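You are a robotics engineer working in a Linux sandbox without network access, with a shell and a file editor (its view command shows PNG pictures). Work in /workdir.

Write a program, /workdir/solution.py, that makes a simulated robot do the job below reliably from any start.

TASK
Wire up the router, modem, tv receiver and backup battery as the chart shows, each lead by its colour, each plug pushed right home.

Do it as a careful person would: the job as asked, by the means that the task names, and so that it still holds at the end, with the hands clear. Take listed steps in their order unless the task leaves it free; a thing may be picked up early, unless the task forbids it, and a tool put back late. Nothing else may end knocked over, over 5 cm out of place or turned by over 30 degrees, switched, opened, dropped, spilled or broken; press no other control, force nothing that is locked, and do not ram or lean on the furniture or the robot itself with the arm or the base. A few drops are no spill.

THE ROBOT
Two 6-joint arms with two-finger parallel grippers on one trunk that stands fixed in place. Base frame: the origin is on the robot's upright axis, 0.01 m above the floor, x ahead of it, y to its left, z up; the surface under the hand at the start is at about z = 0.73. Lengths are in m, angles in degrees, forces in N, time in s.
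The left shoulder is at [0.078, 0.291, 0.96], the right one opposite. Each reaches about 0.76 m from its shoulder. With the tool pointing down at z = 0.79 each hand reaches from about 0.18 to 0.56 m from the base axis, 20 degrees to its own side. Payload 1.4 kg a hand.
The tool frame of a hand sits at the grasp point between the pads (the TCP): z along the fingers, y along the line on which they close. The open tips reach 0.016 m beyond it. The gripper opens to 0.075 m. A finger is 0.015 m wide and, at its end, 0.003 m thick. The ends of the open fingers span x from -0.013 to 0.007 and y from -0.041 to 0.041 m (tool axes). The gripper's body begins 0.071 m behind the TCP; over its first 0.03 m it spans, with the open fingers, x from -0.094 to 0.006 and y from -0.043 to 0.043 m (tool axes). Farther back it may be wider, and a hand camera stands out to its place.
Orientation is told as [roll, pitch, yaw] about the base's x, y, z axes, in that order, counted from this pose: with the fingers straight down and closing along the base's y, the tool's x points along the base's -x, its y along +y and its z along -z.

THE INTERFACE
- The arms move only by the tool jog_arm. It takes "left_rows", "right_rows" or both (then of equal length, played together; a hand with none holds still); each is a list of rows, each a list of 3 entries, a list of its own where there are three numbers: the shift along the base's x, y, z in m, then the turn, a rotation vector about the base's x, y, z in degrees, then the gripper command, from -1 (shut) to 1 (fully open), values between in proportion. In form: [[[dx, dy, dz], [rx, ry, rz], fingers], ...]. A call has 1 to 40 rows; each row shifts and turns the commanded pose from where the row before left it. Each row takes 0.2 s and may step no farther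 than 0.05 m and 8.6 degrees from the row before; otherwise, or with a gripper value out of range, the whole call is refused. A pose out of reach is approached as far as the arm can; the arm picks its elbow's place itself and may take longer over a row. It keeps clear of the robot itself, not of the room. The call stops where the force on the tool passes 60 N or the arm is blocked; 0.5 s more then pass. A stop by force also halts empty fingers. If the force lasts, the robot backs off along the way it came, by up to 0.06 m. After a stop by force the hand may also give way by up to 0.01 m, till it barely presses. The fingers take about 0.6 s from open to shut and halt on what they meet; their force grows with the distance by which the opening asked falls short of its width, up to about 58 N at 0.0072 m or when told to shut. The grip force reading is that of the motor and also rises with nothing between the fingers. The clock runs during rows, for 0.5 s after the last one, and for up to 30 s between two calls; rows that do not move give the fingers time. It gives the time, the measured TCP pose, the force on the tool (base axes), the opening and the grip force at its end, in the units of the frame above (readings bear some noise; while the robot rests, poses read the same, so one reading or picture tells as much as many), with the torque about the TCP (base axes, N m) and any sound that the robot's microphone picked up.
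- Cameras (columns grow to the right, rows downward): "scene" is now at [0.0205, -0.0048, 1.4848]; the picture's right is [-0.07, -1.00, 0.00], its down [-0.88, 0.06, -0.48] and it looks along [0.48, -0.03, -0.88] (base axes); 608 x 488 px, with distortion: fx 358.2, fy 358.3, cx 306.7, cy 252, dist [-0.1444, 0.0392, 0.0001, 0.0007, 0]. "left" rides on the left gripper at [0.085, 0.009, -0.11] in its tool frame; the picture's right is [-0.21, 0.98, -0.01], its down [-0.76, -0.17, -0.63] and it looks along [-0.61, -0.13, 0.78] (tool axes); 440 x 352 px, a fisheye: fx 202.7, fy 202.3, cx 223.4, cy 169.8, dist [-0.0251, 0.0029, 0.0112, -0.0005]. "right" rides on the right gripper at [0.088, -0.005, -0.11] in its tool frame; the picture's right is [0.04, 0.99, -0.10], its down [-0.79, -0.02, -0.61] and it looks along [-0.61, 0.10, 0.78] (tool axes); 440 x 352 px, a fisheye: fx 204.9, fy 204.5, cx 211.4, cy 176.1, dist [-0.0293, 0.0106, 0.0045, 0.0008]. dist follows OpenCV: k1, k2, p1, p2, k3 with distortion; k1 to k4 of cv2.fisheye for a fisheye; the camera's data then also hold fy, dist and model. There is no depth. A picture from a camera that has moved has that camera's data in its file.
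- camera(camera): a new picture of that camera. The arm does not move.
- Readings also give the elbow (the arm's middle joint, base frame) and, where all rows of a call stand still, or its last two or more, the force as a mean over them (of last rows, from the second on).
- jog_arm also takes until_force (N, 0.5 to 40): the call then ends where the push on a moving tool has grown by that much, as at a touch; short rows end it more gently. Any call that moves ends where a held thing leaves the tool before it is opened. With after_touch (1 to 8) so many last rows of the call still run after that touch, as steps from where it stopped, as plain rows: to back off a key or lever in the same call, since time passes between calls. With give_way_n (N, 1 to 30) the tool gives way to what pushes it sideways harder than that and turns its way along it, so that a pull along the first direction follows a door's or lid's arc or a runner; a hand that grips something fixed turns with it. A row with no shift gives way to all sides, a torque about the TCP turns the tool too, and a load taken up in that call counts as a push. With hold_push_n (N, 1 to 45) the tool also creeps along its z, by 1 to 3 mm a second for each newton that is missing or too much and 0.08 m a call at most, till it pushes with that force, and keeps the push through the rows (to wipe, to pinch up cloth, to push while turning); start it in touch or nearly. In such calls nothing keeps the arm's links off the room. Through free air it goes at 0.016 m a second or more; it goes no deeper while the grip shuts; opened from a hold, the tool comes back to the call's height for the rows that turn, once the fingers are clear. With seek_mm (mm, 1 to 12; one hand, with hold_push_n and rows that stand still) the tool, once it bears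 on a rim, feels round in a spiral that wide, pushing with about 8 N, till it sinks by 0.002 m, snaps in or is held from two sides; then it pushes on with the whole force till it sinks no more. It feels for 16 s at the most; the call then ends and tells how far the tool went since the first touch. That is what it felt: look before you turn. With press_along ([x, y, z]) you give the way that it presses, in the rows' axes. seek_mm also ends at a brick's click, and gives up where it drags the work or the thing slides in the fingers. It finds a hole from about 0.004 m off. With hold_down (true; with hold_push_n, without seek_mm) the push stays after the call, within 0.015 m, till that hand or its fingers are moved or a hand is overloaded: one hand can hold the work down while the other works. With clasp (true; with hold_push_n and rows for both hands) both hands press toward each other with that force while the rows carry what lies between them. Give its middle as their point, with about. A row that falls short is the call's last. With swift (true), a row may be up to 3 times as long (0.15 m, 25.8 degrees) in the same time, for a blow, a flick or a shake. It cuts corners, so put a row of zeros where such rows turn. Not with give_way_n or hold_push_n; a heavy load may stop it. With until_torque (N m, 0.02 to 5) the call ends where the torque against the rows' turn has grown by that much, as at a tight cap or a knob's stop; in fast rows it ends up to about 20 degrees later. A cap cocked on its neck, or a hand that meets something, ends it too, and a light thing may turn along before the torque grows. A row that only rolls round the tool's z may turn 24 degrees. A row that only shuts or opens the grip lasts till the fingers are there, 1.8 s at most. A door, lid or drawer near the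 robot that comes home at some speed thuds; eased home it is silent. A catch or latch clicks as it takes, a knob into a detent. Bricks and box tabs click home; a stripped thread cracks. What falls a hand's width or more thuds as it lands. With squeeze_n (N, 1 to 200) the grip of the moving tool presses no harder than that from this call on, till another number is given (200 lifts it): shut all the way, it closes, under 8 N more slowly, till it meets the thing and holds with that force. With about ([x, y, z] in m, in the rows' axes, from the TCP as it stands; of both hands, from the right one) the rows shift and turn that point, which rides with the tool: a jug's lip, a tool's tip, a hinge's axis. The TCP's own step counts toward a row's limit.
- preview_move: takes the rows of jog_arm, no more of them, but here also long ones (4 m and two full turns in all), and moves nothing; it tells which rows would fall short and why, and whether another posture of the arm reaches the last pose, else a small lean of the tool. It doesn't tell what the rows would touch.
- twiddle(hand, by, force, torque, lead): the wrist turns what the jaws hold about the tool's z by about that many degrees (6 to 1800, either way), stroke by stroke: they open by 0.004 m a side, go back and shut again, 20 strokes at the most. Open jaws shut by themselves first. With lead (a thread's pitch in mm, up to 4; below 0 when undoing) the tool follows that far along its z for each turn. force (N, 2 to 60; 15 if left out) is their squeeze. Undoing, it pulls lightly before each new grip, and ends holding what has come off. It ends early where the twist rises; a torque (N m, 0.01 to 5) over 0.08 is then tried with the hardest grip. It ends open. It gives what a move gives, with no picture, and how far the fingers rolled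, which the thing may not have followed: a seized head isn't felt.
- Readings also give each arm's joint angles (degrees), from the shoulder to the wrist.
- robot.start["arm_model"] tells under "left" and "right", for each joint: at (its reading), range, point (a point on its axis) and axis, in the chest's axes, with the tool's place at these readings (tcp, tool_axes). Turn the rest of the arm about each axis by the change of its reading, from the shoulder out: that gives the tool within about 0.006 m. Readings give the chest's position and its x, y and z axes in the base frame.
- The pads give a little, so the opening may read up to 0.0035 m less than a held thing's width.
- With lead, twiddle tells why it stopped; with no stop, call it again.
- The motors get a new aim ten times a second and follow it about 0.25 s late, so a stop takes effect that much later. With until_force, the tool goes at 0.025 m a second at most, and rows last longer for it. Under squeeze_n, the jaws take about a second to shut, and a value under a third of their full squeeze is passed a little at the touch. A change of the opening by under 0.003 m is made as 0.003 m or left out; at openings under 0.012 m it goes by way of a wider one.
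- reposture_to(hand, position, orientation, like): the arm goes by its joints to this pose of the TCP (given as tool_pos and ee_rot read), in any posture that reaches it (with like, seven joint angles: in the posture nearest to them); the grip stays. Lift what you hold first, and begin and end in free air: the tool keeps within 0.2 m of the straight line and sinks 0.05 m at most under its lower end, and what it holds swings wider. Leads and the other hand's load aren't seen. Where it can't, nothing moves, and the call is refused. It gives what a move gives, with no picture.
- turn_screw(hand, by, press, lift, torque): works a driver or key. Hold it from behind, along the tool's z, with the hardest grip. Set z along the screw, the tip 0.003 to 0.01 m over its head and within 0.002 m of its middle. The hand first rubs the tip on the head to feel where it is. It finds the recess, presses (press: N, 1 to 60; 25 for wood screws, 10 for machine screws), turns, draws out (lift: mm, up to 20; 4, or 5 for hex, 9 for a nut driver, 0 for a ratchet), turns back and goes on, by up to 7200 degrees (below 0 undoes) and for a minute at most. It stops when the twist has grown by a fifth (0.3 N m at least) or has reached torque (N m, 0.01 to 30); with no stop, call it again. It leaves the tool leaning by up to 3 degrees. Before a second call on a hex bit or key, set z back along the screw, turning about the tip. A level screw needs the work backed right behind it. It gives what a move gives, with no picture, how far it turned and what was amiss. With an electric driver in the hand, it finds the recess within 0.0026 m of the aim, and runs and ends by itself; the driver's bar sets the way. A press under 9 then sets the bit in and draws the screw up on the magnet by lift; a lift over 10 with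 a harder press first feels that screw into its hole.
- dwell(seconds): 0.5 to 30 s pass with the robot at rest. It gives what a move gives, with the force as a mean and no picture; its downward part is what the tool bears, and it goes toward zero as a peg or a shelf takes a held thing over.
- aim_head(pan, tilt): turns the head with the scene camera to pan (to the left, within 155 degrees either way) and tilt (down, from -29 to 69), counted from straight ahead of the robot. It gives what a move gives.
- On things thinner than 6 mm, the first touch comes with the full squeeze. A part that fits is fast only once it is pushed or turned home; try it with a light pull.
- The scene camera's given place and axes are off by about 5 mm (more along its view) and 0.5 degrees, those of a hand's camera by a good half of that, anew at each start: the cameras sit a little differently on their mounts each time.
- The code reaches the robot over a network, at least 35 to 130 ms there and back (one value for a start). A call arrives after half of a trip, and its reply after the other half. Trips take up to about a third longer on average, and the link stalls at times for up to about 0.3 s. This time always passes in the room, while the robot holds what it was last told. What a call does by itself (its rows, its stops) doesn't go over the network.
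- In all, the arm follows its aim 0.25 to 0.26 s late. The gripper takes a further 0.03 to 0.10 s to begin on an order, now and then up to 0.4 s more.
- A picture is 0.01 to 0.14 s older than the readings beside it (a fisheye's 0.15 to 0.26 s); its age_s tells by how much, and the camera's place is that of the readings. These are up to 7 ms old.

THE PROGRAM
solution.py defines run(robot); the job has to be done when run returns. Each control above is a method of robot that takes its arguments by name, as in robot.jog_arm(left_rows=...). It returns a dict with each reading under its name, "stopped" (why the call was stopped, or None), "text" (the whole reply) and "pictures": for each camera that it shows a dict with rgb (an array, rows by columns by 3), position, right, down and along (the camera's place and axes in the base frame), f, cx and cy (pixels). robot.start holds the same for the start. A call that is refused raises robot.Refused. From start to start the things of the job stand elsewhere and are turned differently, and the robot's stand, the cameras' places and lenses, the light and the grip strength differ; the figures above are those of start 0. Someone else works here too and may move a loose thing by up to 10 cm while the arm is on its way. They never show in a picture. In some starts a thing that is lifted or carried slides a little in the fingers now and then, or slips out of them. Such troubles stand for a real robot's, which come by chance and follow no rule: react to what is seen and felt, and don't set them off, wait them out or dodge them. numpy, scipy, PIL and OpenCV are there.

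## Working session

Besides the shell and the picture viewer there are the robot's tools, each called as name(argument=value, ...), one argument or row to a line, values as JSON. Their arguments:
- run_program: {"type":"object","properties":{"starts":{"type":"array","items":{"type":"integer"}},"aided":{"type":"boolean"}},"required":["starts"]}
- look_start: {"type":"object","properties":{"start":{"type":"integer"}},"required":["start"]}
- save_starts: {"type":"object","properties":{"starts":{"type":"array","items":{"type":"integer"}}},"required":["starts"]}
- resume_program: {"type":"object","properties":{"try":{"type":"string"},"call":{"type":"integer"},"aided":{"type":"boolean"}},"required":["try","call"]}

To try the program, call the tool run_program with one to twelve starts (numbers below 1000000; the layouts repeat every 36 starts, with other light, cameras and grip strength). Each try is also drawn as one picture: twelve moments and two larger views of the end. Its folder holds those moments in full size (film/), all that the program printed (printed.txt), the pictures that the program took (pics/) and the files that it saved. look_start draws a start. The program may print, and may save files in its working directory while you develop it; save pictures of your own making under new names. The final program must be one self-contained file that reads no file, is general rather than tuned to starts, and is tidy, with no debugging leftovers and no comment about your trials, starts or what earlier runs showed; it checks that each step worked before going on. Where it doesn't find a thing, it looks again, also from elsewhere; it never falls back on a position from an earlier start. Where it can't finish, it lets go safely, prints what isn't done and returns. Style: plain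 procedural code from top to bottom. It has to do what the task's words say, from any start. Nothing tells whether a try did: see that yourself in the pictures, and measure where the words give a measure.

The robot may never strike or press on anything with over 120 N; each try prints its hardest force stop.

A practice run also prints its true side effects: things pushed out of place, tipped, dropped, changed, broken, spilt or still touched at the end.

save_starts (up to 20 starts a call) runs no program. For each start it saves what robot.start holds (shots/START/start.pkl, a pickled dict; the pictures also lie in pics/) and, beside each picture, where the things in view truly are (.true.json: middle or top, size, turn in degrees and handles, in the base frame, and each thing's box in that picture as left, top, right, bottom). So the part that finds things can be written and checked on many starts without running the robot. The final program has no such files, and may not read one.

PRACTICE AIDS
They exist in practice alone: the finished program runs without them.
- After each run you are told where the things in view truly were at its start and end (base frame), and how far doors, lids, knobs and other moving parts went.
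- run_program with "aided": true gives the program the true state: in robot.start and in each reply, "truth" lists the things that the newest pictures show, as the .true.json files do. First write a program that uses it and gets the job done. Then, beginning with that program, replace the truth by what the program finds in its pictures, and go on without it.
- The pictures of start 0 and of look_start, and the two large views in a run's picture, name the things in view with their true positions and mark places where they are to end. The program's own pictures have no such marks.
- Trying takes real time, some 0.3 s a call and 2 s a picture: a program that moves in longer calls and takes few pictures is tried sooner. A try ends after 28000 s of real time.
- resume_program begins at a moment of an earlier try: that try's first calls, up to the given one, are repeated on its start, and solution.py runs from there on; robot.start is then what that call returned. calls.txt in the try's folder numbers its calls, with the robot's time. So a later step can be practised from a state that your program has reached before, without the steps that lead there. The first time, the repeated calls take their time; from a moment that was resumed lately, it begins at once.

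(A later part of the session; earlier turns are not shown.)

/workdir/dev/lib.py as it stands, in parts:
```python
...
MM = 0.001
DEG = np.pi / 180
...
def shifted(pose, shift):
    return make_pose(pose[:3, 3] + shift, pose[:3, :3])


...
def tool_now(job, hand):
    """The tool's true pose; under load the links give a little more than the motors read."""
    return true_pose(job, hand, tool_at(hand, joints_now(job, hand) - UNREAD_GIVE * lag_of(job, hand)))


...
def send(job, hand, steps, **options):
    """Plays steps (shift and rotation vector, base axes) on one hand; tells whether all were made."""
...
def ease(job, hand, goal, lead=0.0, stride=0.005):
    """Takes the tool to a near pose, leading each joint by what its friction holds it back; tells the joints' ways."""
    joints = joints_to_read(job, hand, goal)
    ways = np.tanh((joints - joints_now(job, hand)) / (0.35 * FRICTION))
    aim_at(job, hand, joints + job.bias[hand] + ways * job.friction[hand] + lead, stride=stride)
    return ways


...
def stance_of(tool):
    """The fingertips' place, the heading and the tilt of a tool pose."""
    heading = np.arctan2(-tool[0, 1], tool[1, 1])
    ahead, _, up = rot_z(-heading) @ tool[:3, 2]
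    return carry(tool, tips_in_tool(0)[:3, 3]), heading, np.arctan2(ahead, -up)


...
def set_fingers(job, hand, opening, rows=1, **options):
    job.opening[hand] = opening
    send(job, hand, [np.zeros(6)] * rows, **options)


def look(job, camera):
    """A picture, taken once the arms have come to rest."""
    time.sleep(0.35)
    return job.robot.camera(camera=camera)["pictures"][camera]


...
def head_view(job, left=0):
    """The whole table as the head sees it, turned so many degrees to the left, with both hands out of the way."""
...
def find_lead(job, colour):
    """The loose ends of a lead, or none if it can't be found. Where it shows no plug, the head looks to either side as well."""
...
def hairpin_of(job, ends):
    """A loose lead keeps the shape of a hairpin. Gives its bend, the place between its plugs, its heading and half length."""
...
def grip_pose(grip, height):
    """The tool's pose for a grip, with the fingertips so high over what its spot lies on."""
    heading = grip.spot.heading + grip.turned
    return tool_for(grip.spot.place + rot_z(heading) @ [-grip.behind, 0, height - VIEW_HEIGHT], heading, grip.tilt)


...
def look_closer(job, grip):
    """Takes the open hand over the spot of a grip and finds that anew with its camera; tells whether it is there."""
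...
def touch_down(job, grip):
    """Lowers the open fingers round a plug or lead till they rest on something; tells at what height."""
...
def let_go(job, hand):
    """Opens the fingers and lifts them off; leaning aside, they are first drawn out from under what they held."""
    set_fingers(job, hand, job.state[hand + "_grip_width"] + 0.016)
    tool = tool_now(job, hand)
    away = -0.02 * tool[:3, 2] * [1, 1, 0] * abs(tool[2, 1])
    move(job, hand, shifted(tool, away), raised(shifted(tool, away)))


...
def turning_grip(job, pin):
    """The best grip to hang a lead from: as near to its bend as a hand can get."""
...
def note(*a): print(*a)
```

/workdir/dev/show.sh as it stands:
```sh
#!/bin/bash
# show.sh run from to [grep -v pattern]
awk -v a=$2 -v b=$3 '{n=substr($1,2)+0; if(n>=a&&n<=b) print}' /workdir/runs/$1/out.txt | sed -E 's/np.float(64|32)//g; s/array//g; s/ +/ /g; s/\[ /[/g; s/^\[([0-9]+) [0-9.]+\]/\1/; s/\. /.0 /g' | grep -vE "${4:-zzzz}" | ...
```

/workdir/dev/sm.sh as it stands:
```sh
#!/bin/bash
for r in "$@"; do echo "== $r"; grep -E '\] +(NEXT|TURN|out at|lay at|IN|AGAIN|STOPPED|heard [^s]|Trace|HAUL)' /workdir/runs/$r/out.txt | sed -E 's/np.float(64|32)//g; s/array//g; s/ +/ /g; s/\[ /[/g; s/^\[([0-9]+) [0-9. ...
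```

```bash
cd /workdir/dev; cat src/40_plugs.py; sed -n 1,60p src/10_head.py
```

```text
# ---------------------------------------------------------------- seeing plugs and leads

# A plug's frame lies in the middle of its body, x toward the metal nose. Millimetres at size 1:
# the body's width and height, then the nose's length, width and height.
PLUGS = {"round": (12, 12, 9.5, 5.5, 5.5), "network": (14.2, 12, 14, 12, 8.3), "flat": (16, 10, 10, 12.3, 4.5)}
HALF_BODY, LEAD_WIDTH = 13, 4
HALF_LEADS = {"short": 0.21, "long": 0.31}
TRACE_STEP, VIEW_HEIGHT = 5 * MM, 6 * MM
HUES = {"red": 358, "yellow": 46, "green": 132, "blue": 218}
FULL_TINTS = {"red": 0.39, "yellow": 0.39, "green": 0.28, "blue": 0.39}
LEAST_RATING = 0.96
TABLE_X, TABLE_Y = (-0.235, 0.4), (-0.59, 0.59)


def plug_parts(kind, size):
    """Points in a plug's frame whose hulls are its body, its sleeve and its nose."""
    def ring(x, width, height, rounded):
        turn = np.arange(16) * np.pi / 8 if rounded else np.arange(1, 8, 2) * np.pi / 4
        gain = 0.5 if rounded else 0.5 ** 0.5
        return np.c_[turn * 0 + x, gain * width * np.cos(turn), gain * height * np.sin(turn)] * size * MM

    width, height, length, *nose = PLUGS[kind]
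    return (np.vstack([ring(x, width, height, kind == "round") for x in (-HALF_BODY, HALF_BODY)]),
            np.vstack([ring(-HALF_BODY, 7, 7, True), ring(-HALF_BODY - 10, 5, 5, True)]),
            np.vstack([ring(x, *nose, kind == "round") for x in (HALF_BODY, HALF_BODY + length)]))


def on_table(points, margin=0.0):
    x, y = points[..., 0], points[..., 1]
    return (x > TABLE_X[0] + margin) & (x < TABLE_X[1]) & (y > TABLE_Y[0] + margin) & (y < TABLE_Y[1] - margin)


def box_blocks(job, margin=0.0):
    """The lowest and highest corner of each box."""
    return [box_corners(box, job.size, margin)[[0, -1]] for box in BOXES]


def tab_blocks(job):
    """The same for the tabs by which the boxes are screwed down."""
    return [on_box(box, np.array([[-25, -13, 0], [0, 13, 4]]), job.size) for box in BOXES]


def plug_blocks(sockets):
    """The same for plugs that sit in these sockets."""
    return [socket.place + np.array([[-40, -10, -9], [0, 10, 9]]) * MM for socket in sockets]


def filled(job):
    return [socket for socket in job.sockets if socket.filled]


def meets(blocks, eye, points):
    """Which lines of sight, from the eye through the points, run into a block."""
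    hit = np.zeros(points.shape[:-1], bool)
    for block in blocks:
        ends = (block - eye) / (points - eye + 1e-12)[..., None, :]
        hit |= np.maximum(ends.min(-2).max(-1), 0) < ends.max(-2).min(-1)
    return hit


def colour_maps(rgb, pale):
    """For each bright colour, from 0 to 1, how much the pixels have of it beyond a pale tint."""
    hue, saturation, value = cv2.split(cv2.cvtColor(np.float32(rgb), cv2.COLOR_RGB2HSV))
    tint = saturation * np.minimum(value / 0.4, 1) - pale
    return {colour: np.float32(np.clip(tint / FULL_TINTS[colour], 0, 1) * np.clip(2.5 - abs((hue - own + 180) % 360 - 180) / 12, 0, 1))
            for colour, own in HUES.items()}


def table_view(job, picture, camera, free, middle, half, cell, pale, shadow):
    """A picture spread out on the table, with a map from 0 to 1 for each lead's colour, and one for them all."""
    xs, ys = (middle[i] + np.arange(-round(half[i] / cell), round(half[i] / cell) + 1) * cell for i in (0, 1))
    grid = np.stack(np.meshgrid(xs, ys, [middle[2]], indexing="ij"), -1)[:, :, 0]
    pixels = project(picture, camera, grid)
    seen = (sample(np.pad(np.float32(free[1:-1, 1:-1]), 1), pixels) > 0.99) & on_table(grid)
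    boxes = meets(box_blocks(job, 3) + tab_blocks(job), camera[:3, 3], grid)
    seen &= ~meets(plug_blocks(filled(job)), camera[:3, 3], grid) & (boxes | ~meets([job.chart], camera[:3, 3], grid))
    bare = seen & ~boxes
    rgb = sample(np.float32(picture["rgb"]), pixels) + 4
    white = np.median(rgb[bare], axis=0) if bare.any() else np.float32([128] * 3)
    rgb /= white
    maps = {colour: found * seen for colour, found in colour_maps(rgb, np.where(bare, pale, 0.28)).items()}
    value = rgb.max(-1)
    window = cv2.getStructuringElement(cv2.MORPH_ELLIPSE, (round(16 * MM / cell) * 2 + 1,) * 2)
    ground = cv2.morphologyEx(np.minimum(cv2.GaussianBlur(value, (0, 0), 2), 1.1) * bare, cv2.MORPH_CLOSE, window)
    darkness, neutral = 1 - value / (ground + 1e-3), np.clip(7 * rgb.min(-1) / value - 4, 0, 1) * bare
    clutter = np.max([*maps.values(), np.clip((darkness - shadow) / 0.25, 0, 1) * neutral], axis=0)
    maps["black"] = np.clip((darkness - 0.2) / 0.3, 0, 1) * neutral
    return SimpleNamespace(grid=grid, cell=cell, eye=camera[:3, 3], seen=seen, bare=bare, maps=maps,
                           rgb=rgb,  # DEV
                           clutter=clutter)


def value_at(view, values, places):
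    """What a map of a view holds at some places on the table."""
    cells = (np.reshape(places, (-1, 3)) - view.grid[0, 0])[:, 1::-1] / view.cell
    return sample(np.float32(values), cells.reshape(-1, np.shape(places)[-2], 2)).reshape(np.shape(places)[:-1])


def as_seen(view, points):
    """The places on the table at which points above it show in a view."""
    sights = points - view.eye
    return view.eye + sights * (view.grid[0, 0, 2] - view.eye[2]) / sights[..., 2:]


def head_view(job, left=0):
    """The whole table as the head sees it, turned so many degrees to the left, with both hands out of the way."""
    for hand in SIDE:
        park(job, hand)
    pan, tilt = job.state["head pan, tilt"]
    if not hasattr(job, "pan"): job.pan, job.base_by_head = pan, job.head @ inverse(told_camera(job.robot.start["pictures"]["scene"]))  # DEV
    if abs(job.pan + left - pan) > 3:
        take_in(job, job.robot.aim_head(pan=job.pan + left, tilt=tilt))
    picture = look(job, "scene")
    camera, free = job.base_by_head @ told_camera(picture), np.ones(picture["rgb"].shape[:2], bool)
    job.robot.log[-1][3]["head"] = job.head = camera  # DEV
    return table_view(job, picture, camera, free, (0.02, 0, VIEW_HEIGHT), (0.26, 0.6), 2 * MM, 0.06, 0.2)


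def hand_view(job, hand, place):
    """The table round a place as a hand's camera sees it."""
    picture = look(job, hand)
    place_hand(job, hand, picture)
    camera = tool_now(job, hand) @ job.mount[hand]
    return table_view(job, picture, camera, clear_of_hand(job, hand, picture, 1), place, (0.08, 0.08), 0.75 * MM, 0.14, 0.42)


def plug_stencil(view, parts, place, heading):
    """Weights that add up to one on the colour map of a plug that lies at about this place."""
    reach, sight = round(36 * MM / view.cell), place - view.eye

    def shade(points, grown=0.0):
        points = points @ rot_z(heading).T
        flat = (points - points[:, 2:] * sight / sight[2])[:, None, 1::-1] + grown * unit(corners((-1, 0, 1), (-1, 0, 1), [0])[:, :2])
        mask = np.zeros((6 * reach + 3,) * 2, np.float32)
        paint_hull(mask, (flat.reshape(-1, 2) / view.cell + reach) * 3 + 1)
        return cv2.resize(mask, (2 * reach + 1,) * 2, interpolation=cv2.INTER_AREA)

    body, sleeve, nose = parts
    inside, beside = shade(body), 1 - shade(body, 1 * MM)
    zones = ((0.65, inside * (1 - shade(nose))), (0.35, shade(sleeve, -0.5 * MM) * beside),
             (-0.6, shade(body, 4 * MM) * (1 - inside) * (1 - shade(sleeve, 1 * MM))), (-0.4, shade(nose) * beside))
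    return sum(weight * zone / max(zone.sum(), 20 * (MM / view.cell) ** 2) for weight, zone in zones)


def search_plug(job, view, colour, kind, near, reach, headings):
    """The place and heading, within reach of a place, at which a plug fits the view best."""
    span = round(36 * MM / view.cell) + round(reach / view.cell)
    middle = np.round((near[:2] - view.grid[0, 0, :2]) / view.cell)
    known = view.bare if colour == "black" else view.seen
    window = cv2.warpAffine(np.float32(np.where(known, view.maps[colour] ** 1.4, 0.3)), np.c_[np.eye(2), span - middle[::-1]],
                            (2 * span + 1,) * 2, borderValue=0.3)
    parts, place, best = plug_parts(kind, job.size), view.grid[0, 0] + np.r_[middle, 0] * view.cell, None
    for heading in headings:
        scores = cv2.matchTemplate(window, np.float32(plug_stencil(view, parts, place, heading)), cv2.TM_CCORR)
        _, score, _, at = cv2.minMaxLoc(scores)
        if best is None or score > best.score:
            shift = (np.array(at[::-1]) - len(scores) // 2) * view.cell
            best = SimpleNamespace(colour=colour, kind=kind, view=view, score=score, heading=heading, place=place + np.r_[shift, 0])
    return best


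def search_any_plug(job, view, colour, near, reach, heading=None):
    """The same for whichever kind of plug that lead has, lying about at a heading or any way round."""
    kinds = sorted({socket.kind for socket in job.sockets if socket.colour == colour and not socket.filled})
    headings = np.arange(0, 360, 9) * DEG if heading is None else heading + np.arange(-27, 28, 9) * DEG
    rough = max((search_plug(job, view, colour, kind, near, reach, headings) for kind in kinds), key=lambda plug: plug.score)
    return max((search_plug(job, view, colour, kind, rough.place, 4 * MM, rough.heading + np.arange(-8, 9, 2) * DEG) for kind in kinds),
               key=lambda plug: plug.score)


def rating_of(view, plug):
    """How sure a find is: a true plug fits well, has a long lead behind it or one that leaves the table, and none ahead."""
    ahead = plug.place + corners(range(22, 40, 3), range(-9, 10, 2), [0]) * MM @ rot_z(plug.heading).T
    behind = min(len(plug.path), 25) if on_table(plug.path[-1], 12 * MM) else 20
    return plug.score + behind / 50 - 0.1 * value_at(view, view.maps[plug.colour], ahead).reshape(6, -1).max(1).mean()


def find_plugs(job, view, colour):
    """What looks like plugs of a colour on the table, the surest first, each with the path of its lead."""
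    thick = cv2.GaussianBlur(np.float32(view.maps[colour]), (0, 0), 5 * MM / view.cell)
    found, plugs = [], []
    while thick.max() > 0.45 and len(found) < 16:
        place = view.grid[np.unravel_index(thick.argmax(), thick.shape)]
        thick[np.linalg.norm(view.grid - place, axis=-1) < 16 * MM] = 0
        plug = search_any_plug(job, view, colour, place, 14 * MM)
        found += [plug, search_any_plug(job, view, colour, plug.place, 10 * MM, plug.heading + np.pi)]
    for plug in found:
        plug.path, plug.ways = trace_lead(view, colour, plug.place, plug.heading)
        plug.rating = rating_of(view, plug)
    for plug in sorted(found, key=lambda plug: -plug.rating):
        offsets = [abs((plug.place - other.place) @ rot_z(other.heading)) for other in plugs]
        if plug.rating > LEAST_RATING and all(along > 24 * MM or across > 9 * MM for along, across, _ in offsets):
            plugs.append(plug)
    return plugs


def crowding(spot, first, last):
    """How much lies beside a stretch of a plug or lead, in mm along it, where the fingers have to go."""
    edge = PLUGS.get(spot.kind, [LEAD_WIDTH])[0] / 2 + 3.3 * spot.view.cell / MM
    sides = np.array([corners(np.arange(first, last + 1, 1.5), side * np.linspace(edge, edge + 8, 6), [0]) for side in (1, -1)])
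    return value_at(spot.view, spot.view.clutter, as_seen(spot.view, spot.place) + sides * MM @ rot_z(spot.heading).T).mean(1).max()


def search_lead(view, spot):
    """The stretch of a lead that lies nearest to a spot and runs about its way."""
    line = corners(np.arange(-12, 13, 2), (-1, 1), [0]) * MM
    options = list(product(np.arange(-18, 18.1, 0.75) * MM, spot.heading + np.arange(-24, 25, 4) * DEG))
    across = rot_z(spot.heading)[:, 1]
    scores = value_at(view, view.maps[spot.colour], [spot.place + aside * across + line @ rot_z(way).T for aside, way in options]).mean(1)
    best = np.argmax(scores - 25 * np.abs(options)[:, 0])
    return SimpleNamespace(colour=spot.colour, kind="lead", view=view, score=scores[best], heading=options[best][1],
                           place=spot.place + options[best][0] * across)


def trace_lead(view, colour, start, heading):
    """Follows a lead from the middle of a plug with this heading; gives places along it and its way at each."""
    lead = cv2.GaussianBlur(view.maps[colour], (0, 0), 0.8)
    crest = np.clip(3 * lead / (cv2.dilate(lead, np.ones((3, 3))) + 0.01) - 1.5, 0, 1)
    found = np.minimum(lead / 0.3, np.where(cv2.blur(lead, (7, 7)) < 0.55, 1, 0.65)) * crest - 0.5
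    gains = np.float32(np.where(view.bare & (view.clutter < lead + 0.25), found, np.maximum(found, -0.08)))
    bends = np.linspace(-30, 30, 9) * DEG
    ways = np.full((1, 5), heading + np.pi)
    paths = start + direction(ways) * np.arange(5)[:, None] * TRACE_STEP
    scores, best = np.zeros(1), (0, paths[0], ways[0])
    while scores.max() > best[0] - 5 and ways.shape[1] < 140:
        way, parent = (ways[:, -1:] + bends).ravel(), np.repeat(np.arange(len(ways)), len(bends))
        place = paths[parent, -1] + direction(way) * TRACE_STEP
        score = (scores[:, None] - 2 * bends ** 2).ravel() + value_at(view, gains, place)
        order = np.argsort(-score)
        states = np.round(np.c_[place[:, :2] / (3 * MM), way / (15 * DEG)]) @ [1e6, 1e3, 1]
        kept = order[np.sort(np.unique(states[order], return_index=True)[1])[:300]]
        again = (np.linalg.norm(paths[parent[kept], :-3] - place[kept, None], axis=-1) < 6 * MM).any(1)
        scores = score[kept] - 0.9 * again
        paths, ways = np.hstack([paths[parent[kept]], place[kept, None]]), np.c_[ways[parent[kept]], way[kept]]
        if scores.max() > best[0]:
            best = scores.max(), paths[scores.argmax()], ways[scores.argmax()]
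    return best[1:]


def end_of(view, colour, start, heading):
    """The far end of a lead, as a plug that could not be made out."""
    path, ways = trace_lead(view, colour, start, heading)
    end = SimpleNamespace(colour=colour, kind=None, view=view, score=0, place=path[-3], heading=ways[-5:-2].mean())
    end.path, end.ways = trace_lead(view, colour, end.place, end.heading)
    return end


def some_end(view, colour):
    """An end of a lead that shows no plug, followed from where the lead is clearest."""
    lead = view.maps[colour]
    clearest = view.grid.reshape(-1, 3)[(cv2.blur(lead, (25, 25)) * lead).argmax()]
    ways = np.arange(0, 360, 30) * DEG
    rays = clearest - direction(ways)[:, None] * np.arange(8)[:, None] * TRACE_STEP
    return end_of(view, colour, clearest, ways[value_at(view, lead, rays).sum(1).argmax()])


def loose_ends(job, colour):
    """The ends of a lead that are in no socket, each with the lead's path from it and with the other end."""
    view, length = job.scene, round(2 * half_length(job, colour) / TRACE_STEP)
    plugs, socket = find_plugs(job, view, colour), next((socket for socket in filled(job) if socket.colour == colour), None)
    if socket:
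        first = SimpleNamespace(kind=socket.kind, place=as_seen(view, socket.place - [HALF_BODY * MM, 0, 0]), heading=0.0)
        first.path, first.ways = trace_lead(view, colour, first.place, first.heading)
    else:
        first = plugs.pop(0) if plugs else some_end(view, colour)
    for plug in plugs:
        plug.rating -= 0.15 * bool(times_near(plug.place, first.path[:length - 8][8:-8], 5 * MM))
    second = max((plug for plug in plugs if plug.rating > LEAST_RATING), key=lambda plug: plug.rating, default=None)
    second = second or end_of(view, colour, first.place, first.heading)
    for end, other in ((first, second), (second, first)):
        end.other, end.seated, end.at_edge = other, bool(socket) and end is first, not on_table(end.place, 0.04)
        end.hangs = end.at_edge and not end.kind and len(end.path) < length - 20
    return [second] if socket else [first, second]


def find_lead(job, colour):
    """The loose ends of a lead, or none if it can't be found. Where it shows no plug, the head looks to either side as well."""
    ends = loose_ends(job, colour)
    for left in (20, -20, 0):
        if not any(end.kind for end in ends):
            job.scene = head_view(job, left)
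            ends = loose_ends(job, colour)
    return ends if len(ends[0].path) + len(ends[0].other.path) > 16 else []


def shows_lead(job, socket):
    """Whether a lead of its colour is seen to come out of a socket."""
    stub = socket.place + corners(range(-62, -43, 3), range(-14, 15, 2), [-3]) * MM
    return value_at(job.scene, job.scene.maps[socket.colour], as_seen(job.scene, stub)).reshape(7, -1).max(1).mean() > 0.04


def onto_lids(job, places):
    """Places of the head's view; those that show on a box's lid are moved up there."""
    eye, places = job.scene.eye, np.array(places)
    for low, high in box_blocks(job):
        above = eye + (places - eye) * (high[2] + VIEW_HEIGHT - eye[2]) / (places - eye)[:, 2:]
        inside = ((above > low + 3 * MM) & (above < high - 3 * MM))[:, :2].all(1)
        places[inside] = above[inside]
    return places


def half_length(job, colour):
    """Half the length of a lead: the long ones are for sockets that lie far apart."""
    return HALF_LEADS["long" if np.ptp([socket.place[1] for socket in job.sockets if socket.colour == colour]) > 0.2 else "short"]


def hairpin_of(job, ends):
    """A loose lead keeps the shape of a hairpin. Gives its bend, the place between its plugs, its heading and half length."""
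    def span(path):
        return np.min([np.linalg.norm(path - end.place, axis=-1) for end in ends], axis=0)

    strands = [onto_lids(job, end.path[:span(end.path).argmax() + 1]) for end in ends]
    bend, mouth = max((strand[-1] for strand in strands), key=span), (ends[0].place + ends[1].place) / 2
    x, y, _ = mouth - bend
    return SimpleNamespace(colour=ends[0].colour, ends=ends, strands=strands, bend=bend, mouth=mouth, heading=np.arctan2(y, x),
                           half=half_length(job, ends[0].colour))


"""Wires up the router corner: five leads, ten plugs, four boxes that stand screwed down in a row.

Places are told in the row's frame: its origin lies on the table below the middle of the boxes'
fronts, x points into the boxes, y to the left and z up. Poses are 4 x 4 matrices.
"""
import time
from contextlib import suppress
from itertools import islice, permutations, product
from operator import itemgetter
from types import SimpleNamespace

import cv2
import numpy as np
from PIL import Image, ImageDraw, ImageFont
from scipy.optimize import least_squares
from scipy.spatial import cKDTree
from scipy.spatial.transform import Rotation

MM = 0.001
DEG = np.pi / 180
SIDE = {"left": 1, "right": -1}


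# ---------------------------------------------------------------- geometry

def rot_x(a):
    return np.array([[1, 0, 0], [0, np.cos(a), -np.sin(a)], [0, np.sin(a), np.cos(a)]])


def rot_y(a):
    return np.array([[np.cos(a), 0, np.sin(a)], [0, 1, 0], [-np.sin(a), 0, np.cos(a)]])


def rot_z(a):
    return np.array([[np.cos(a), -np.sin(a), 0], [np.sin(a), np.cos(a), 0], [0, 0, 1]])


def make_pose(place, axes=np.eye(3)):
    pose = np.eye(4)
    pose[:3, :3], pose[:3, 3] = axes, place
    return pose


def inverse(pose):
    return make_pose(-pose[:3, :3].T @ pose[:3, 3], pose[:3, :3].T)


def carry(pose, points):
    return np.asarray(points) @ pose[:3, :3].T + pose[:3, 3]


def shifted(pose, shift):
    return make_pose(pose[:3, 3] + shift, pose[:3, :3])


def nudged(pose, step):
    """The pose shifted by step[:3] and turned in place by the rotation vector step[3:6]."""
    return make_pose(pose[:3, 3] + step[:3], cv2.Rodrigues(np.array(step[3:6], float))[0] @ pose[:3, :3])
```

```bash
cd /workdir/dev; ./sm.sh 042_start50 042_start51 042_start52 042_start53 042_start54
```

```text
== 042_start50

34 green round [-160 96] 81 0.83 L 84 >ROUT.POWER 0; IN
68 green round [-124 98] 67 0.83 L 77 >BATT.9 V 0; IN
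94 TURN yellow [-175 -303] -157 ('right', -3, 15, 40); out [-60 -321] -68 h 367 c 3.1
109 yellow net [-86 -262] -83 0.79 L 128 >MODE.LAN 1; lay [-124 -325] from -81 to -60 c 1.3
122 yellow net [-120 -324] -61 0.82 L 119 >MODE.LAN 2; IN
149 yellow net [-42 -186] -58 0.81 L 47 >ROUT.WAN 0; IN
177 TURN red [-205 302] -175 ('left', -3, 15, 30); out [-60 225] 62 h 359 c 2.0
192 red round [-82 174] 68 0.72 L 123 >RECE.POWER 1; lay [-124 100] from 68 to 80 c 0.7
204 red flat [-70 196] 34 0.78 L 128 >RECE.POWER 2; lay [-101 225] from 34 to 70 c 0.7
217 red round [-96 220] 56 0.81 L 124 >RECE.POWER 3; IN
247 red flat [-46 190] -42 0.82 L 42 >BATT.5 V 0; BLK; IN
281 TURN black [-39 -431] -136 ('right', -3, 15, 60); out [-60 -227] -43 h 283 c 2.0
296 black round [-100 -188] -47 0.88 L 80 >MODE.POWER 1; IN
321 black round [-60 -148] 15 0.82 L 74 >BATT.12 V 0; IN
355 TURN blue [16 454] -154 ('left', -3, 42, 60)
368 TURN blue [-182 527] 12 ('left', -6, 15, 170); out [-75 525] 86 h 371 c 3.5
== 042_start51

34 green round [-68 72] 85 0.79 L 85 >BATT.9 V 0; IN
65 green round [-180 30] 81 0.78 L 78 >ROUT.POWER 0; IN
88 TURN yellow [-83 -257] 153 ('right', -9, 15, 60); out [-60 -27] 73 h 383 c 2.1
103 yellow net [-98 -64] 81 0.75 L 110 >ROUT.WAN 1; lay [-124 75] from 85 to 90 c 1.5
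115 yellow net [-118 86] 81 0.78 L 57 >ROUT.WAN 2; IN
142 yellow net [-36 -50] 13 0.71 L 41 >MODE.LAN 0; lay [-124 -150] from 13 to -50 c 0.6
155 yellow net [-94 -176] -60 0.78 L 44 >MODE.LAN 1; IN
178 TURN red [-105 398] -160 ('left', -3, 33, 50); out [-60 82] -75 h 375 c 1.8
192 red flat [-102 104] -88 0.77 L 105 >BATT.5 V 1; lay [-124 50] from -86 to -110 c 1.6
205 red flat [-118 52] -113 0.77 L 114 >BATT.5 V 2; IN False BATTERY 5 V red flat left off [-1 -1.5 -6 ]; AGAIN BATTERY 5 V False True
249 TURN red [-45 -29] -47 ('left', -6, 15, 40); out [-60 353] 71 h 367 c 2.7
263 red round [-90 224] 71 0.77 L 121 >RECE.POWER 1; IN
288 red flat [22 316] 38 0.67 L 58 >BATT.5 V 0; lay [-170 0] from 38 to -20 c 1.6; BLK
300 red flat [14 336] 65 0.8 L 113 >BATT.5 V 1; lay [-78 150] from 65 to -30 c 2.1
314 red flat [-48 140] -45 0.79 L 53 >BATT.5 V 2
323 red flat [-48 140] -45 0.78 L 53 >BATT.5 V 3; lay [-124 200] from -12 to -70 c 1.7
338 red flat [-102 156] -79 0.79 L 108 >BATT.5 V 4
338 HAUL False ('left', 0.23, ((0.3470586910657407), ([-0.15, 0.53, 0 ]), (1.5707963267948
351 red flat [-36 204] -82 0.78 L 99 >BATT.5 V 5
356 red flat [-34 204] -78 0.78 L 99 >BATT.5 V 6
372 red flat [-36 202] -74 0.76 L 107 >BATT.5 V 7
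381 TURN blue [102 378] -180 ('left', -3, 42, 110)
394 TURN blue [97 380] -179 ('left', -3, 42, 120)
407 TURN blue [93 381] 179 ('left', -3, 42, 80)
419 TURN blue [92 381] 179 ('left', -3, 42, 80); out [-60 350] 64 h 299 c 2.7
433 TURN blue [-65 263] 42 ('left', 0, 15, 10); out [-68 151] -63 h 243 c 2.0
447 TURN blue [-85 272] -41 ('left', 0, 15, 10); out [-60 186] 47 h 243 c 2.8
460 blue net [-60 196] 52 0.81 L 72 >RECE.LAN 6; IN
484 blue net [-98 130] -52 0.79 L 73 >ROUT.LAN 0; lay [-101 50] from -54 to 10 c 2.0
563 blue net [-100 50] -39 0.8 L 65 >ROUT.LAN 1; IN
587 TURN black [-84 -449] 145 ('right', -3, 15, 40); out [-60 -242] 57 h 267 c 2.3
== 042_start52

34 TURN green [-86 188] 84 ('right', 0, 15, 40); out [-60 -157] -57 h 267 c 1.8
48 green round [-64 -88] -48 0.66 L 87 >ROUT.POWER 1; lay [-124 50] from -48 to 0 c 0.8
61 green round [-112 -78] -52 0.78 L 51 >BATT.9 V 2; IN
88 green round [-82 42] 72 0.76 L 77 >ROUT.POWER 0; lay [-78 -25] from 70 to 50 c 1.0
101 green round [-64 -10] 71 0.75 L 76 >ROUT.POWER 1; lay [-101 0] from 67 to 10 c 1.2
114 green round [-98 10] 67 0.75 L 77 >ROUT.POWER 2; lay [-78 75] from 67 to 30 c 1.6
126 green round [-76 70] 62 0.76 L 75 >ROUT.POWER 3; IN
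159 TURN yellow [-160 -288] 168 ('right', -3, 33, 50); out [-60 -254] -68 h 375 c 2.2
174 yellow net [-80 -176] -47 0.77 L 126 >MODE.LAN 1; IN
201 yellow net [-28 -130] 2 0.72 L 43 >ROUT.WAN 0; IN
302 TURN red [-139 392] 163 ('left', -3, 15, 30); out [-62 87] -67 h 359 c 2.0
316 red flat [-148 170] -79 0.79 L 121 >BATT.5 V 1; IN
340 red round [-64 158] 41 0.74 L 41 >RECE.POWER 0; IN
371 TURN black [-175 -428] -148 ('right', -3, 15, 50); out [-60 -195] -42 h 275 c 1.9
384 black round [-54 -134] -63 0.64 L 78 >BATT.12 V 1; lay [-124 75] from -43 to 40 c 2.9
400 black round [-82 -104] -38 0.75 L 80 >MODE.POWER 2; IN
427 black round [-136 12] 95 0.62 L 55 >BATT.12 V 0; lay [-101 -150] from 95 to 120 c 2.1
440 black round [-124 -82] 101 0.77 L 73 >BATT.12 V 1; IN
465 TURN blue [45 441] -170 ('left', -3, 33, 60); out [-60 217] 47 h 283 c 1.6
480 blue net [-108 176] 54 0.81 L 81 >RECE.LAN 1; IN
507 blue net [-44 144] -18 0.8 L 74 >ROUT.LAN 0; IN
== 042_start53

34 TURN green [-85 24] 104 ('right', -3, 15, 40); out [-60 -85] -49 h 267 c 1.5
49 green round [-62 -32] -56 0.76 L 85 >ROUT.POWER 1; lay [-101 50] from -56 to -40 c 0.9
61 green round [-74 -48] -31 0.81 L 85 >BATT.9 V 2; IN
85 green round [-64 20] 9 0.81 L 78 >ROUT.POWER 0; IN
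108 TURN red [-156 327] 148 ('left', -3, 15, 70); out [-60 18] -63 h 391 c 1.7
122 red flat [-52 148] -34 0.74 L 61 >RECE.POWER 1; lay [-101 350] from -43 to 70 c 0.7
135 red flat [-98 346] 51 0.81 L 56 >RECE.POWER 2; IN
160 red flat [-120 162] -65 0.82 L 51 >BATT.5 V 0; BLK; IN
192 TURN yellow [-116 -216] 138 ('right', -3, 15, 50); out [-60 -64] 71 h 375 c 2.0
207 yellow net [-78 -138] 87 0.77 L 90 >MODE.LAN 1; IN
234 yellow net [-138 -208] 76 0.78 L 134 >ROUT.WAN 0; IN
257 TURN black [-127 -318] -176 ('right', -3, 15, 50); out [-60 -214] -48 h 275 c 2.3
270 black round [-58 -132] -45 0.65 L 64 >MODE.POWER 1; lay [-101 -150] from -45 to -50 c 1.1
283 black round [-54 -178] -27 0.63 L 69 >BATT.12 V 2; IN
308 black round [-88 -214] -76 0.75 L 74 >MODE.POWER 0; lay [-124 -275] from -76 to -50 c 1.3
320 black round [-120 -276] -81 0.73 L 47 >MODE.POWER 1; lay [-78 -300] from -83 to -40 c 1.2
332 black round [-82 -286] -63 0.75 L 71 >MODE.POWER 2; IN False MODEM POWER black round right off [0.3 -3.6 -4 ]; AGAIN MODEM POWER False True
376 black round [-30 -182] -22 0.54 L 73 >MODE.POWER 0; IN
404 TURN blue [39 420] -174 ('left', -3, 42, 80)
415 TURN blue [39 420] -176 ('left', -3, 42, 100); out [-60 205] -48 h 315 c 3.5
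430 blue net [-102 340] -29 0.79 L 40 >RECE.LAN 2; IN
466 blue None [-223 228] -180 0 L 39 >ROUT.LAN 0
466 HAUL True ('left', 0.03, ((0.5433797826094057), ([-0.12, 0.43, 0 ]), (-0.5235987755982
493 blue net [-204 344] -128 0.8 L 71 >ROUT.LAN 1; lay [-78 150] from -131 to -90 c 2.1
505 blue net [-96 158] -27 0.78 L 70 >ROUT.LAN 2; BLK; BLK; IN False ROUTER LAN blue net left off [-0.8 -2.1 -9.2]; AGAIN ROUTER LAN False True
545 blue net [-120 118] -30 0.76 L 71 >ROUT.LAN 0; lay [-124 175] from -30 to -30 c 1.0
557 blue net [-88 156] -18 0.82 L 71 >ROUT.LAN 1; IN False ROUTER LAN blue net left off [-0.3 -4.4 -7.5]; AGAIN ROUTER LAN False True
599 blue net [-96 120] -14 0.81 L 72 >ROUT.LAN 0; STOPPED left stopped in row 1 (left hand): the force on the tool passed its limit 60 N; BLK; BLK; IN
== 042_start54

34 TURN green [-73 -23] 78 ('right', -6, 15, 30); out [-60 56] 60 h 259 c 1.6
47 green round [-40 4] 63 0.66 L 87 >BATT.9 V 1; lay [-101 -125] from 63 to 0 c 1.1
60 green round [-60 8] 23 0.77 L 37 >ROUT.POWER 2; IN
85 green round [-68 -124] -13 0.74 L 79 >BATT.9 V 0; IN
109 TURN red [-142 200] -144 ('left', -3, 15, 30); out [-60 227] 63 h 359 c 2.0
123 TURN red [-109 138] 82 ('left', -3, 15, 40); out [-65 62 ] -64 h 367 c 2.2
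138 red flat [-110 180] -20 0.81 L 121 >RECE.POWER 2; IN
164 red round [-84 42] 77 0.66 L 123 >RECE.POWER 0; STOPPED left stopped in row 4 (left hand): the held thing left the tool; the commanded
177 red round [-86 40] 79 0.58 L 122 >RECE.POWER 1; lay [-101 175] from 86 to 70 c 1.1
189 red round [-98 168] 126 0.76 L 66 >RECE.POWER 2; lay [-101 200] from 130 to 80 c 1.3
202 red round [-104 204] 121 0.76 L 77 >RECE.POWER 3; lay [-124 350] from 121 to 90 c 1.5
215 red round [-126 350] 131 0.77 L 124 >RECE.POWER 4
215 HAUL False ('right', 0.26, ((1.399900184400073), ([-0.15, -0.27, 0 ]), (1.570796326794
229 red round [-120 -38] 171 0.79 L 122 >RECE.POWER 5; lay [-101 125] from 169 to 60 c 3.3
242 red round [-106 122] 106 0.78 L 79 >RECE.POWER 6; lay [-124 225] from 108 to 70 c 1.3
254 red round [-122 222] 103 0.79 L 92 >RECE.POWER 7; lay [-101 250] from 105 to 70 c 0.7
266 TURN yellow [-195 -279] 171 ('right', -3, 15, 50); out [-92 -53] 77 h 375 c 2.6
281 yellow net [-114 -110] 81 0.8 L 125 >MODE.LAN 1; IN
302 yellow net [-142 -152] 81 0.79 L 119 >ROUT.WAN 0; IN
325 TURN black [-49 -480] -145 ('right', -3, 15, 50); out [-60 -179] -31 h 275 c 2.3
340 black round [-106 -154] -66 0.8 L 81 >MODE.POWER 1; lay [-78 -200] from -70 to -50 c 1.4
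353 black round [-70 -200] -34 0.82 L 83 >MODE.POWER 2; IN
377 black round [-66 -140] 49 0.81 L 73 >BATT.12 V 0; IN
464 TURN blue [-146 442] -145 ('left', -3, 33, 50); out [-60 248] -44 h 275 c 2.7
478 blue net [-102 282] -61 0.77 L 81 >ROUT.LAN 1; IN
553 blue net [-74 304] 43 0.83 L 76 >RECE.LAN 0; IN
581 red round [-110 244] 110 0.78 L 93 >RECE.POWER 8; lay [-101 275] from 110 to 60 c 0.9
593 red round [-104 270] 110 0.79 L 87 >RECE.POWER 9
593 HAUL False ('right', 0.26, ((2.999900184400074), ([-0.15, -0.27, 0 ]), (1.570796326794; heard pop; AGAIN BATTERY 5 V False True
613 red flat [-84 -172] 5 0.85 L 63 >BATT.5 V 10; lay [-124 -100] from 3 to 10 c 1.2
625 red round [-144 26] 4 0.51 L 61 >RECE.POWER 11; IN
664 red flat [-148 -100] -63 0.73 L 113 >BATT.5 V 0; lay [-78 -25] from -67 to -20 c 1.2
```

```bash
cd /workdir/dev; W=170 ./show.sh 042_start50 355 420; cat all.py; ls /workdir/runs/042_start50 | head -20; cat xr.py xh.py | head -120
```

```text
355 TURN blue [16.0 454.] -154 ('left', -3, 42, 60)
357 see lead [139.7 542.4] -155 score 0.87 crowd 0.17
361 down: floor -5.0 miss [9.66 0.45 0.02] F[3.2 2.1 -4.6] w18.3 T[0.487, 0.529, 0.751] 116.0 90
362 shut: width 0.9 ahead 10.2 z -4.4 F[2.4 1.5 -3.7] w0.0 T[0.488, 0.53, 0.751] 118.0 90
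368 TURN blue [-182.0 527.] 12 ('left', -6, 15, 170)
370 see lead [-187.7 506.4] -64 score 1.0 crowd 0.55
373 down: floor 0.1 miss [1.78 1.8 0.0 ] F[0.4 0.4 -5.8] w18.9 T[0.31, 0.524, 0.752] 104.0 93
374 shut: width 4.5 ahead 5.0 z -0.4 F[0.5 0.4 -5.8] w3.6 T[0.313, 0.525, 0.752] -159.0 90
375 out at [-75.33 525.06] 86 h 371 cost 3.5
389 PRINT Not done: the blue lead is not plugged into TV RECEIVER LAN.
389 PRINT Not done: the blue lead is not plugged into ROUTER LAN.
from geo import *
import sys
r=sys.argv[1];a,b=int(sys.argv[2]),int(sys.argv[3]);cams=sys.argv[4:] or ['scene','left','right']
L=load(r);ims=[]
for i,e in enumerate(L):
    if a<=i<=b and e[0]=='camera':
        for c,p in e[2]['pictures'].items():
            if c in cams:
                im=cv2.resize(p['rgb'],(440,352),interpolation=cv2.INTER_AREA);cv2.putText(im,str(i),(3,14),0,.5,(255,0,255));ims.append(im)
ims+=[ims[0]*0]*(-len(ims)%4)
save('/tmp/m.png',np.vstack([np.hstack(ims[i:i+4]) for i in range(0,len(ims),4)]))
calls.txt
film
film.png
log.pkl
out.txt
pics
printed.txt
solution.py
ROUNDS = 30
def finish(job):
    job.state=job.robot.dwell(seconds=0.5)
    job.rolls=getattr(job,"rolls",0)
    global ROUNDS
    ROUNDS=NR
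    wire_up(job)
    head_view(job)
```

```bash
cd /workdir/dev; export OMP_NUM_THREADS=1; rm -f /tmp/m.png; python3 all.py 042_start50 354 400; cat tk2.py; sed -n 360,366p /workdir/runs/042_start50/calls.txt | cut -c1-250
```

```text
from lib import *
from geo import *
import sys,re,glob,os
D={}
for d in sorted(glob.glob('/workdir/runs/0[2-9]*/out.txt')):
    r=d.split('/')[-2]
    if r<sys.argv[1]: continue
    try: L=load(r)
    except Exception: continue
    lead=False
    for ln in open(d):
        m=re.match(r'\[(\d+) [\d.]+\] +(\w+):? (\w+)',ln)
        if not m: continue
        if m[2]=='see': lead=m[3]=='lead';job=jobat(L,int(m[1]))
        if m[2]=='down': fl=float(ln.split('floor')[1].split()[0])
        if m[2]=='shut' and lead:
            i=int(m[1]);h='left' if 'left_rows' in L[i][1] else 'right';job.state=L[i][2];t=stance_of(true_pose(job,h,read_pose(job,h)))[2]/DEG
            F=float(re.search(r'F\[(.*?)\]',ln)[1].split()[2])
            D.setdefault(min((-18,0,15,33,42),key=lambda a:abs(a-t)),[]).append((L[i][2][h+'_grip_width']/MM,L[i+1][2][h+'_grip_width']/MM,L[i][2][h+'_finger_force'],fl,F,r[:3]+'_'+r[-2:],i))
for t in sorted(D):
    good=[x for x in D[t] if x[1]>2.4]
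    print(t,len(D[t]),'good',len(good),np.median([x[:5] for x in good],0))
    for x in D[t]:
        if x[1]<=2.4 or t==42: print('    ',*[round(v,1) if not isinstance(v,str) else v for v in x])
360 643.6 s jog_arm
361 644.6 s jog_arm
362 646.6 s jog_arm
363 648.0 s jog_arm
364 649.0 s jog_arm
365 650.4 s jog_arm
366 653.5 s jog_arm
```

View /tmp/m.png

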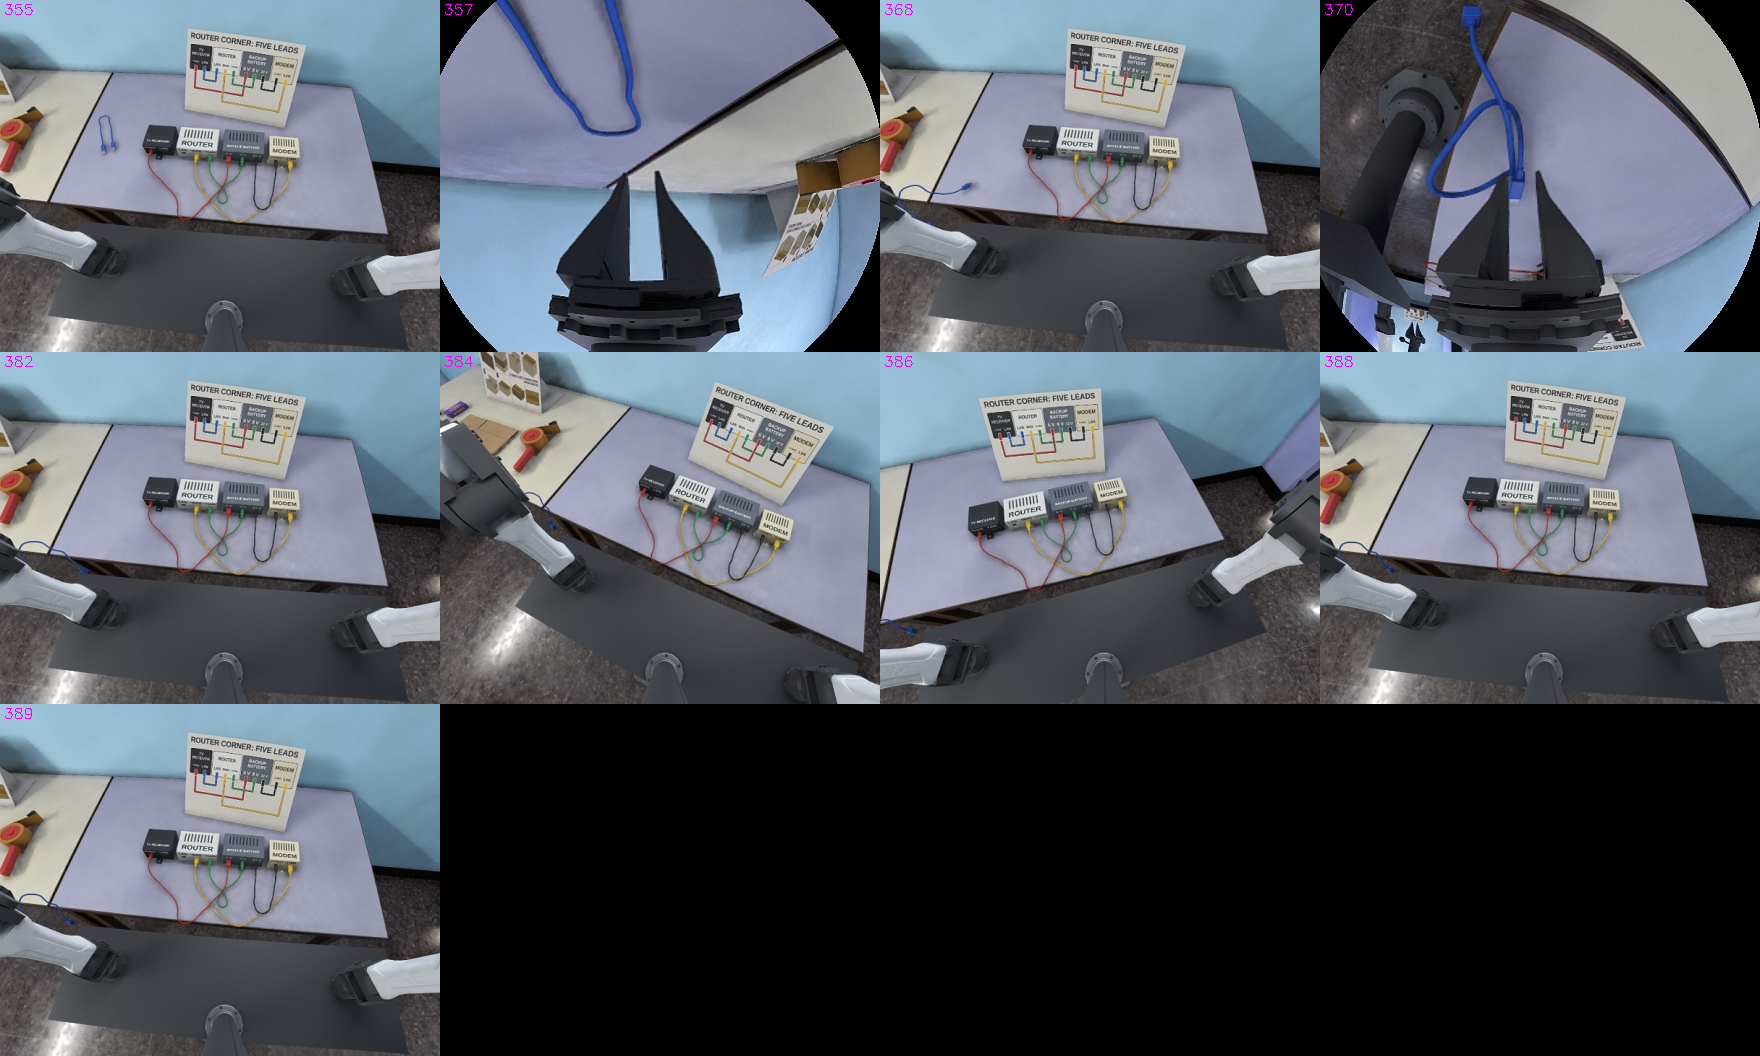

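```bash
cd /workdir/dev; cat build.py; cat ed.py; sed -n 1,200p wrap.py
```

```text
import sys,glob,pickle,base64
src=''.join(open(f).read() for f in sorted(glob.glob('/workdir/dev/src/*.py'))).rstrip()+'\n'
clean=''.join(l for l in src.splitlines(True) if not l.rstrip().endswith('# DEV'))
open('/workdir/dev/lib.py','w').write(src+'def note(*a): print(*a)\n')
a=sys.argv[1:]
extra=''
for x in list(a):
    if ':' in x:
        a.remove(x);r,i=x.split(':');i=int(i)
        L=pickle.load(open(f'/workdir/runs/{r}/log.pkl','rb'))
        assert L[i][0]=='camera',[(k,L[k][0]) for k in range(i-3,i+4)]
        extra=f"\n_SNAP={base64.b64encode(pickle.dumps(L[i][3]))!r}\n"+'''
def resume(robot):
    import base64
    _JOB[0]=SimpleNamespace(**_pk.loads(base64.b64decode(_SNAP)));_JOB[0].robot=robot;_JOB[0].reach={}
    return _JOB[0]
'''
if a:
    if a[0]=='final': open('/workdir/solution.py','w').write(clean)
    else: open('/workdir/solution.py','w').write(src+'\n\n'+''.join(open('/workdir/dev/'+f).read() for f in a if f!='dev')+open('/workdir/dev/wrap.py').read()+extra)
def sub(f,a,b):
    f='/workdir/dev/src/'+f;s=open(f).read(); assert s.count(a)>=1,(f,a); open(f,'w').write(s.replace(a,b,1))
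def put(f,name,text):
    """replace a top-level function"""
    import re
    f='/workdir/dev/src/'+f;s=open(f).read();a=s.index(f'def {name}(');m=re.search(r'\n\n\n|\Z',s[a:])
    open(f,'w').write(s[:a]+(text.strip('\n')+'\n\n\n' if text.strip() else '')+s[a+m.end():])


import pickle as _pk, sys as _sys, traceback as _tb, copy as _cp
np.set_printoptions(precision=2,suppress=True,linewidth=200)
_JOB=[None]
class _Log:
    def __init__(s,robot):
        s.r=robot; s.log=[('start',{},dict(robot.start),None,'')]; s.start=robot.start; s.Refused=robot.Refused
    def __getattr__(s,n):
        f=getattr(s.r,n)
        def g(**k):
            r=f(**k); j=_JOB[0]; snap=None
            if j is not None:
                snap=_cp.deepcopy({a:b for a,b in vars(j).items() if a not in('robot','scene','reach')}) if n=='camera' else {'aim':dict(j.aim)}
            e=dict(r)
            if n=='camera': e['pictures']={c:{a:b for a,b in p.items() if a!='rgb'}|{'png':cv2.imencode('.png',p['rgb'])[1]} for c,p in r['pictures'].items()}
            s.log.append((n,k,e,snap,'/'.join(x.name for x in _tb.extract_stack()[-7:-1])))
            return r
        return g
_run=run; _begin=begin; _print=print; _OUT=[None]
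def begin(robot):
    _JOB[0]=_begin(robot); return _JOB[0]
def note(*a):
    j=_JOB[0]; _print(f"[{len(j.robot.log)-1} {j.state['clock']}]" if j else '',*a,file=_OUT[0],flush=True)
def print(*a):
    note('PRINT',*a); _print(*a)
def run(robot):
    R=_Log(robot); _OUT[0]=open('out.txt','w')
    try: _run(R)
    except Exception: note(_tb.format_exc()); raise
    finally:
        _pk.dump(R.log,open('log.pkl','wb')); _OUT[0].close()
U6=np.repeat([MM,DEG],3)
def dev_plug(job,h):
    s=job.state
    P=[t for t in s.get('truth',[]) if 'plug' in t['name']]
    t=min(P,key=lambda t:np.linalg.norm(np.subtract(t['centre'],s[h+'_tool_pos'])),default=None)
    q=joints_now(job,h)
    F=np.linalg.lstsq(np.transpose([lead_for(job,h,q,f,tips_in_tool(0)[:3,3])/FRICTION for f in np.eye(3)]),lag_of(job,h)/FRICTION,rcond=None)[0]
    return f"F{F.round(1)} w{s[h+'_grip_width']/MM:.1f}"+(f" T{t['centre']} {t['yaw']} {t.get('tilt')}" if t else '')
def dev_view(job,p):
    v=p.view;im=np.uint8(np.clip(v.rgb*140,0,255))
    a=(p.place-v.grid[0,0])[1::-1]/v.cell;b=a+np.array([np.sin(p.heading),np.cos(p.heading)])*30
    cv2.line(im,tuple(np.int32(a*16)),tuple(np.int32(b*16)),(255,0,255),1,cv2.LINE_AA,4)
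    job.robot.log[-1][2]['view']=cv2.imencode('.jpg',im[::-1,::-1,::-1])[1]
    note('    see',p.kind,(p.place[:2]/MM).round(1),round(wrapped(p.heading)/DEG),'score',round(getattr(p,'score',0),2),'crowd',round(float(crowding(p,-22,24)),2))
```

```bash
cd /workdir/dev; cat > xq.py <<'E'
def finish(job):
    job.state=job.robot.dwell(seconds=0.5)
    h='left'
    def st(t): note('   ',t,'w',round(job.state[h+'_grip_width']/MM,2),'f',job.state[h+'_finger_force'],'z',round(stance_of(tool_now(job,h))[0][2]/MM,1),job.state['stopped'])
    for k,(ask,up) in enumerate([(1.5,0),(1.5,4),(1.5,6),(1.5,8),(1.0,0),(1.0,6),(2.0,0),(2.0,6)]):
        job.scene=head_view(job)
        ends=find_lead(job,'blue');pin=hairpin_of(job,ends);grip=turning_grip(job,pin)
        note('TRY',ask,up,round(grip.tilt/DEG),pin.mouth/MM)
        if not look_closer(job,grip): continue
        if up==0:
            set_fingers(job,h,ask*MM,3,squeeze_n=18);st('empty')
            send(job,h,[np.zeros(6)]*2);st('empty2')
            set_fingers(job,h,18*MM,2)
        floor=touch_down(job,grip);st('down')
        if up:
            ease(job,h,grip_pose(grip,floor+(up-4)*MM*0.5));st('up')
        set_fingers(job,h,ask*MM,3,squeeze_n=18);st('shut')
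        tool=tool_now(job,h)
        ease(job,h,shifted(tool,[0,0,25*MM]),stride=0.013);st('lift')
        look(job,h)
        ease(job,h,shifted(tool,[0,0,3*MM]),stride=0.013)
        let_go(job,h);look(job,h)
    head_view(job)
E
python3 build.py dev xq.py 042_start50:355
```

```text
(no output)
```

resume_program(
  try="042_start50",
  call=355,
  aided=true,
)

```text
start 50: the program ran to its end; ended at 861 s after 139 calls; force stops 0; side effects: none; picture: runs/043_start50/film.png
truly, at the start (base frame, m): blue lead middle [0.592, 0.558, 0.747]; blue network plug middle [0.505, 0.493, 0.751], turned 116.0 degrees; blue network plug middle [0.487, 0.529, 0.751], turned 116.0 degrees; red lead middle [0.405, 0.358, 0.748]; red round plug middle [0.282, 0.39, 0.751], turned 17.0 degrees; red flat plug middle [0.263, 0.334, 0.75], turned 85.0 degrees; green lead middle [0.316, 0.048, 0.748]; green round plug middle [0.35, 0.151, 0.751], turned -17.0 degrees; green round plug middle [0.313, 0.155, 0.75], turned -10.0 degrees; black lead middle [0.497, -0.297, 0.747]; black round plug middle [0.466, -0.404, 0.751], turned 153.0 degrees; black round plug middle [0.389, -0.338, 0.751], turned 116.0 degrees; yellow lead middle [0.425, -0.172, 0.772]; yellow network plug middle [0.322, -0.297, 0.751], turned 108.0 degrees; yellow network plug middle [0.258, -0.186, 0.751], turned 122.0 degrees
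truly, at the end (base frame, m): blue lead middle [0.568, 0.548, 0.747]; blue network plug middle [0.494, 0.469, 0.751], turned 116.0 degrees; blue network plug middle [0.454, 0.527, 0.751], turned 114.0 degrees; red lead middle [0.329, 0.159, 0.757]; red round plug middle [0.464, 0.32, 0.773], turned -91.0 degrees; red flat plug middle [0.457, 0.024, 0.774], turned -91.0 degrees; green lead middle [0.364, 0.036, 0.758]; green round plug middle [0.457, -0.026, 0.773], turned -92.0 degrees; green round plug middle [0.46, 0.093, 0.773], turned -90.0 degrees; black lead middle [0.352, -0.107, 0.762]; black round plug middle [0.456, -0.077, 0.773], turned -92.0 degrees; black round plug middle [0.455, -0.15, 0.773], turned -91.0 degrees; yellow lead middle [0.321, -0.024, 0.754]; yellow network plug middle [0.462, 0.143, 0.773], turned -91.0 degrees; yellow network plug middle [0.456, -0.203, 0.773], turned -92.0 degrees
```

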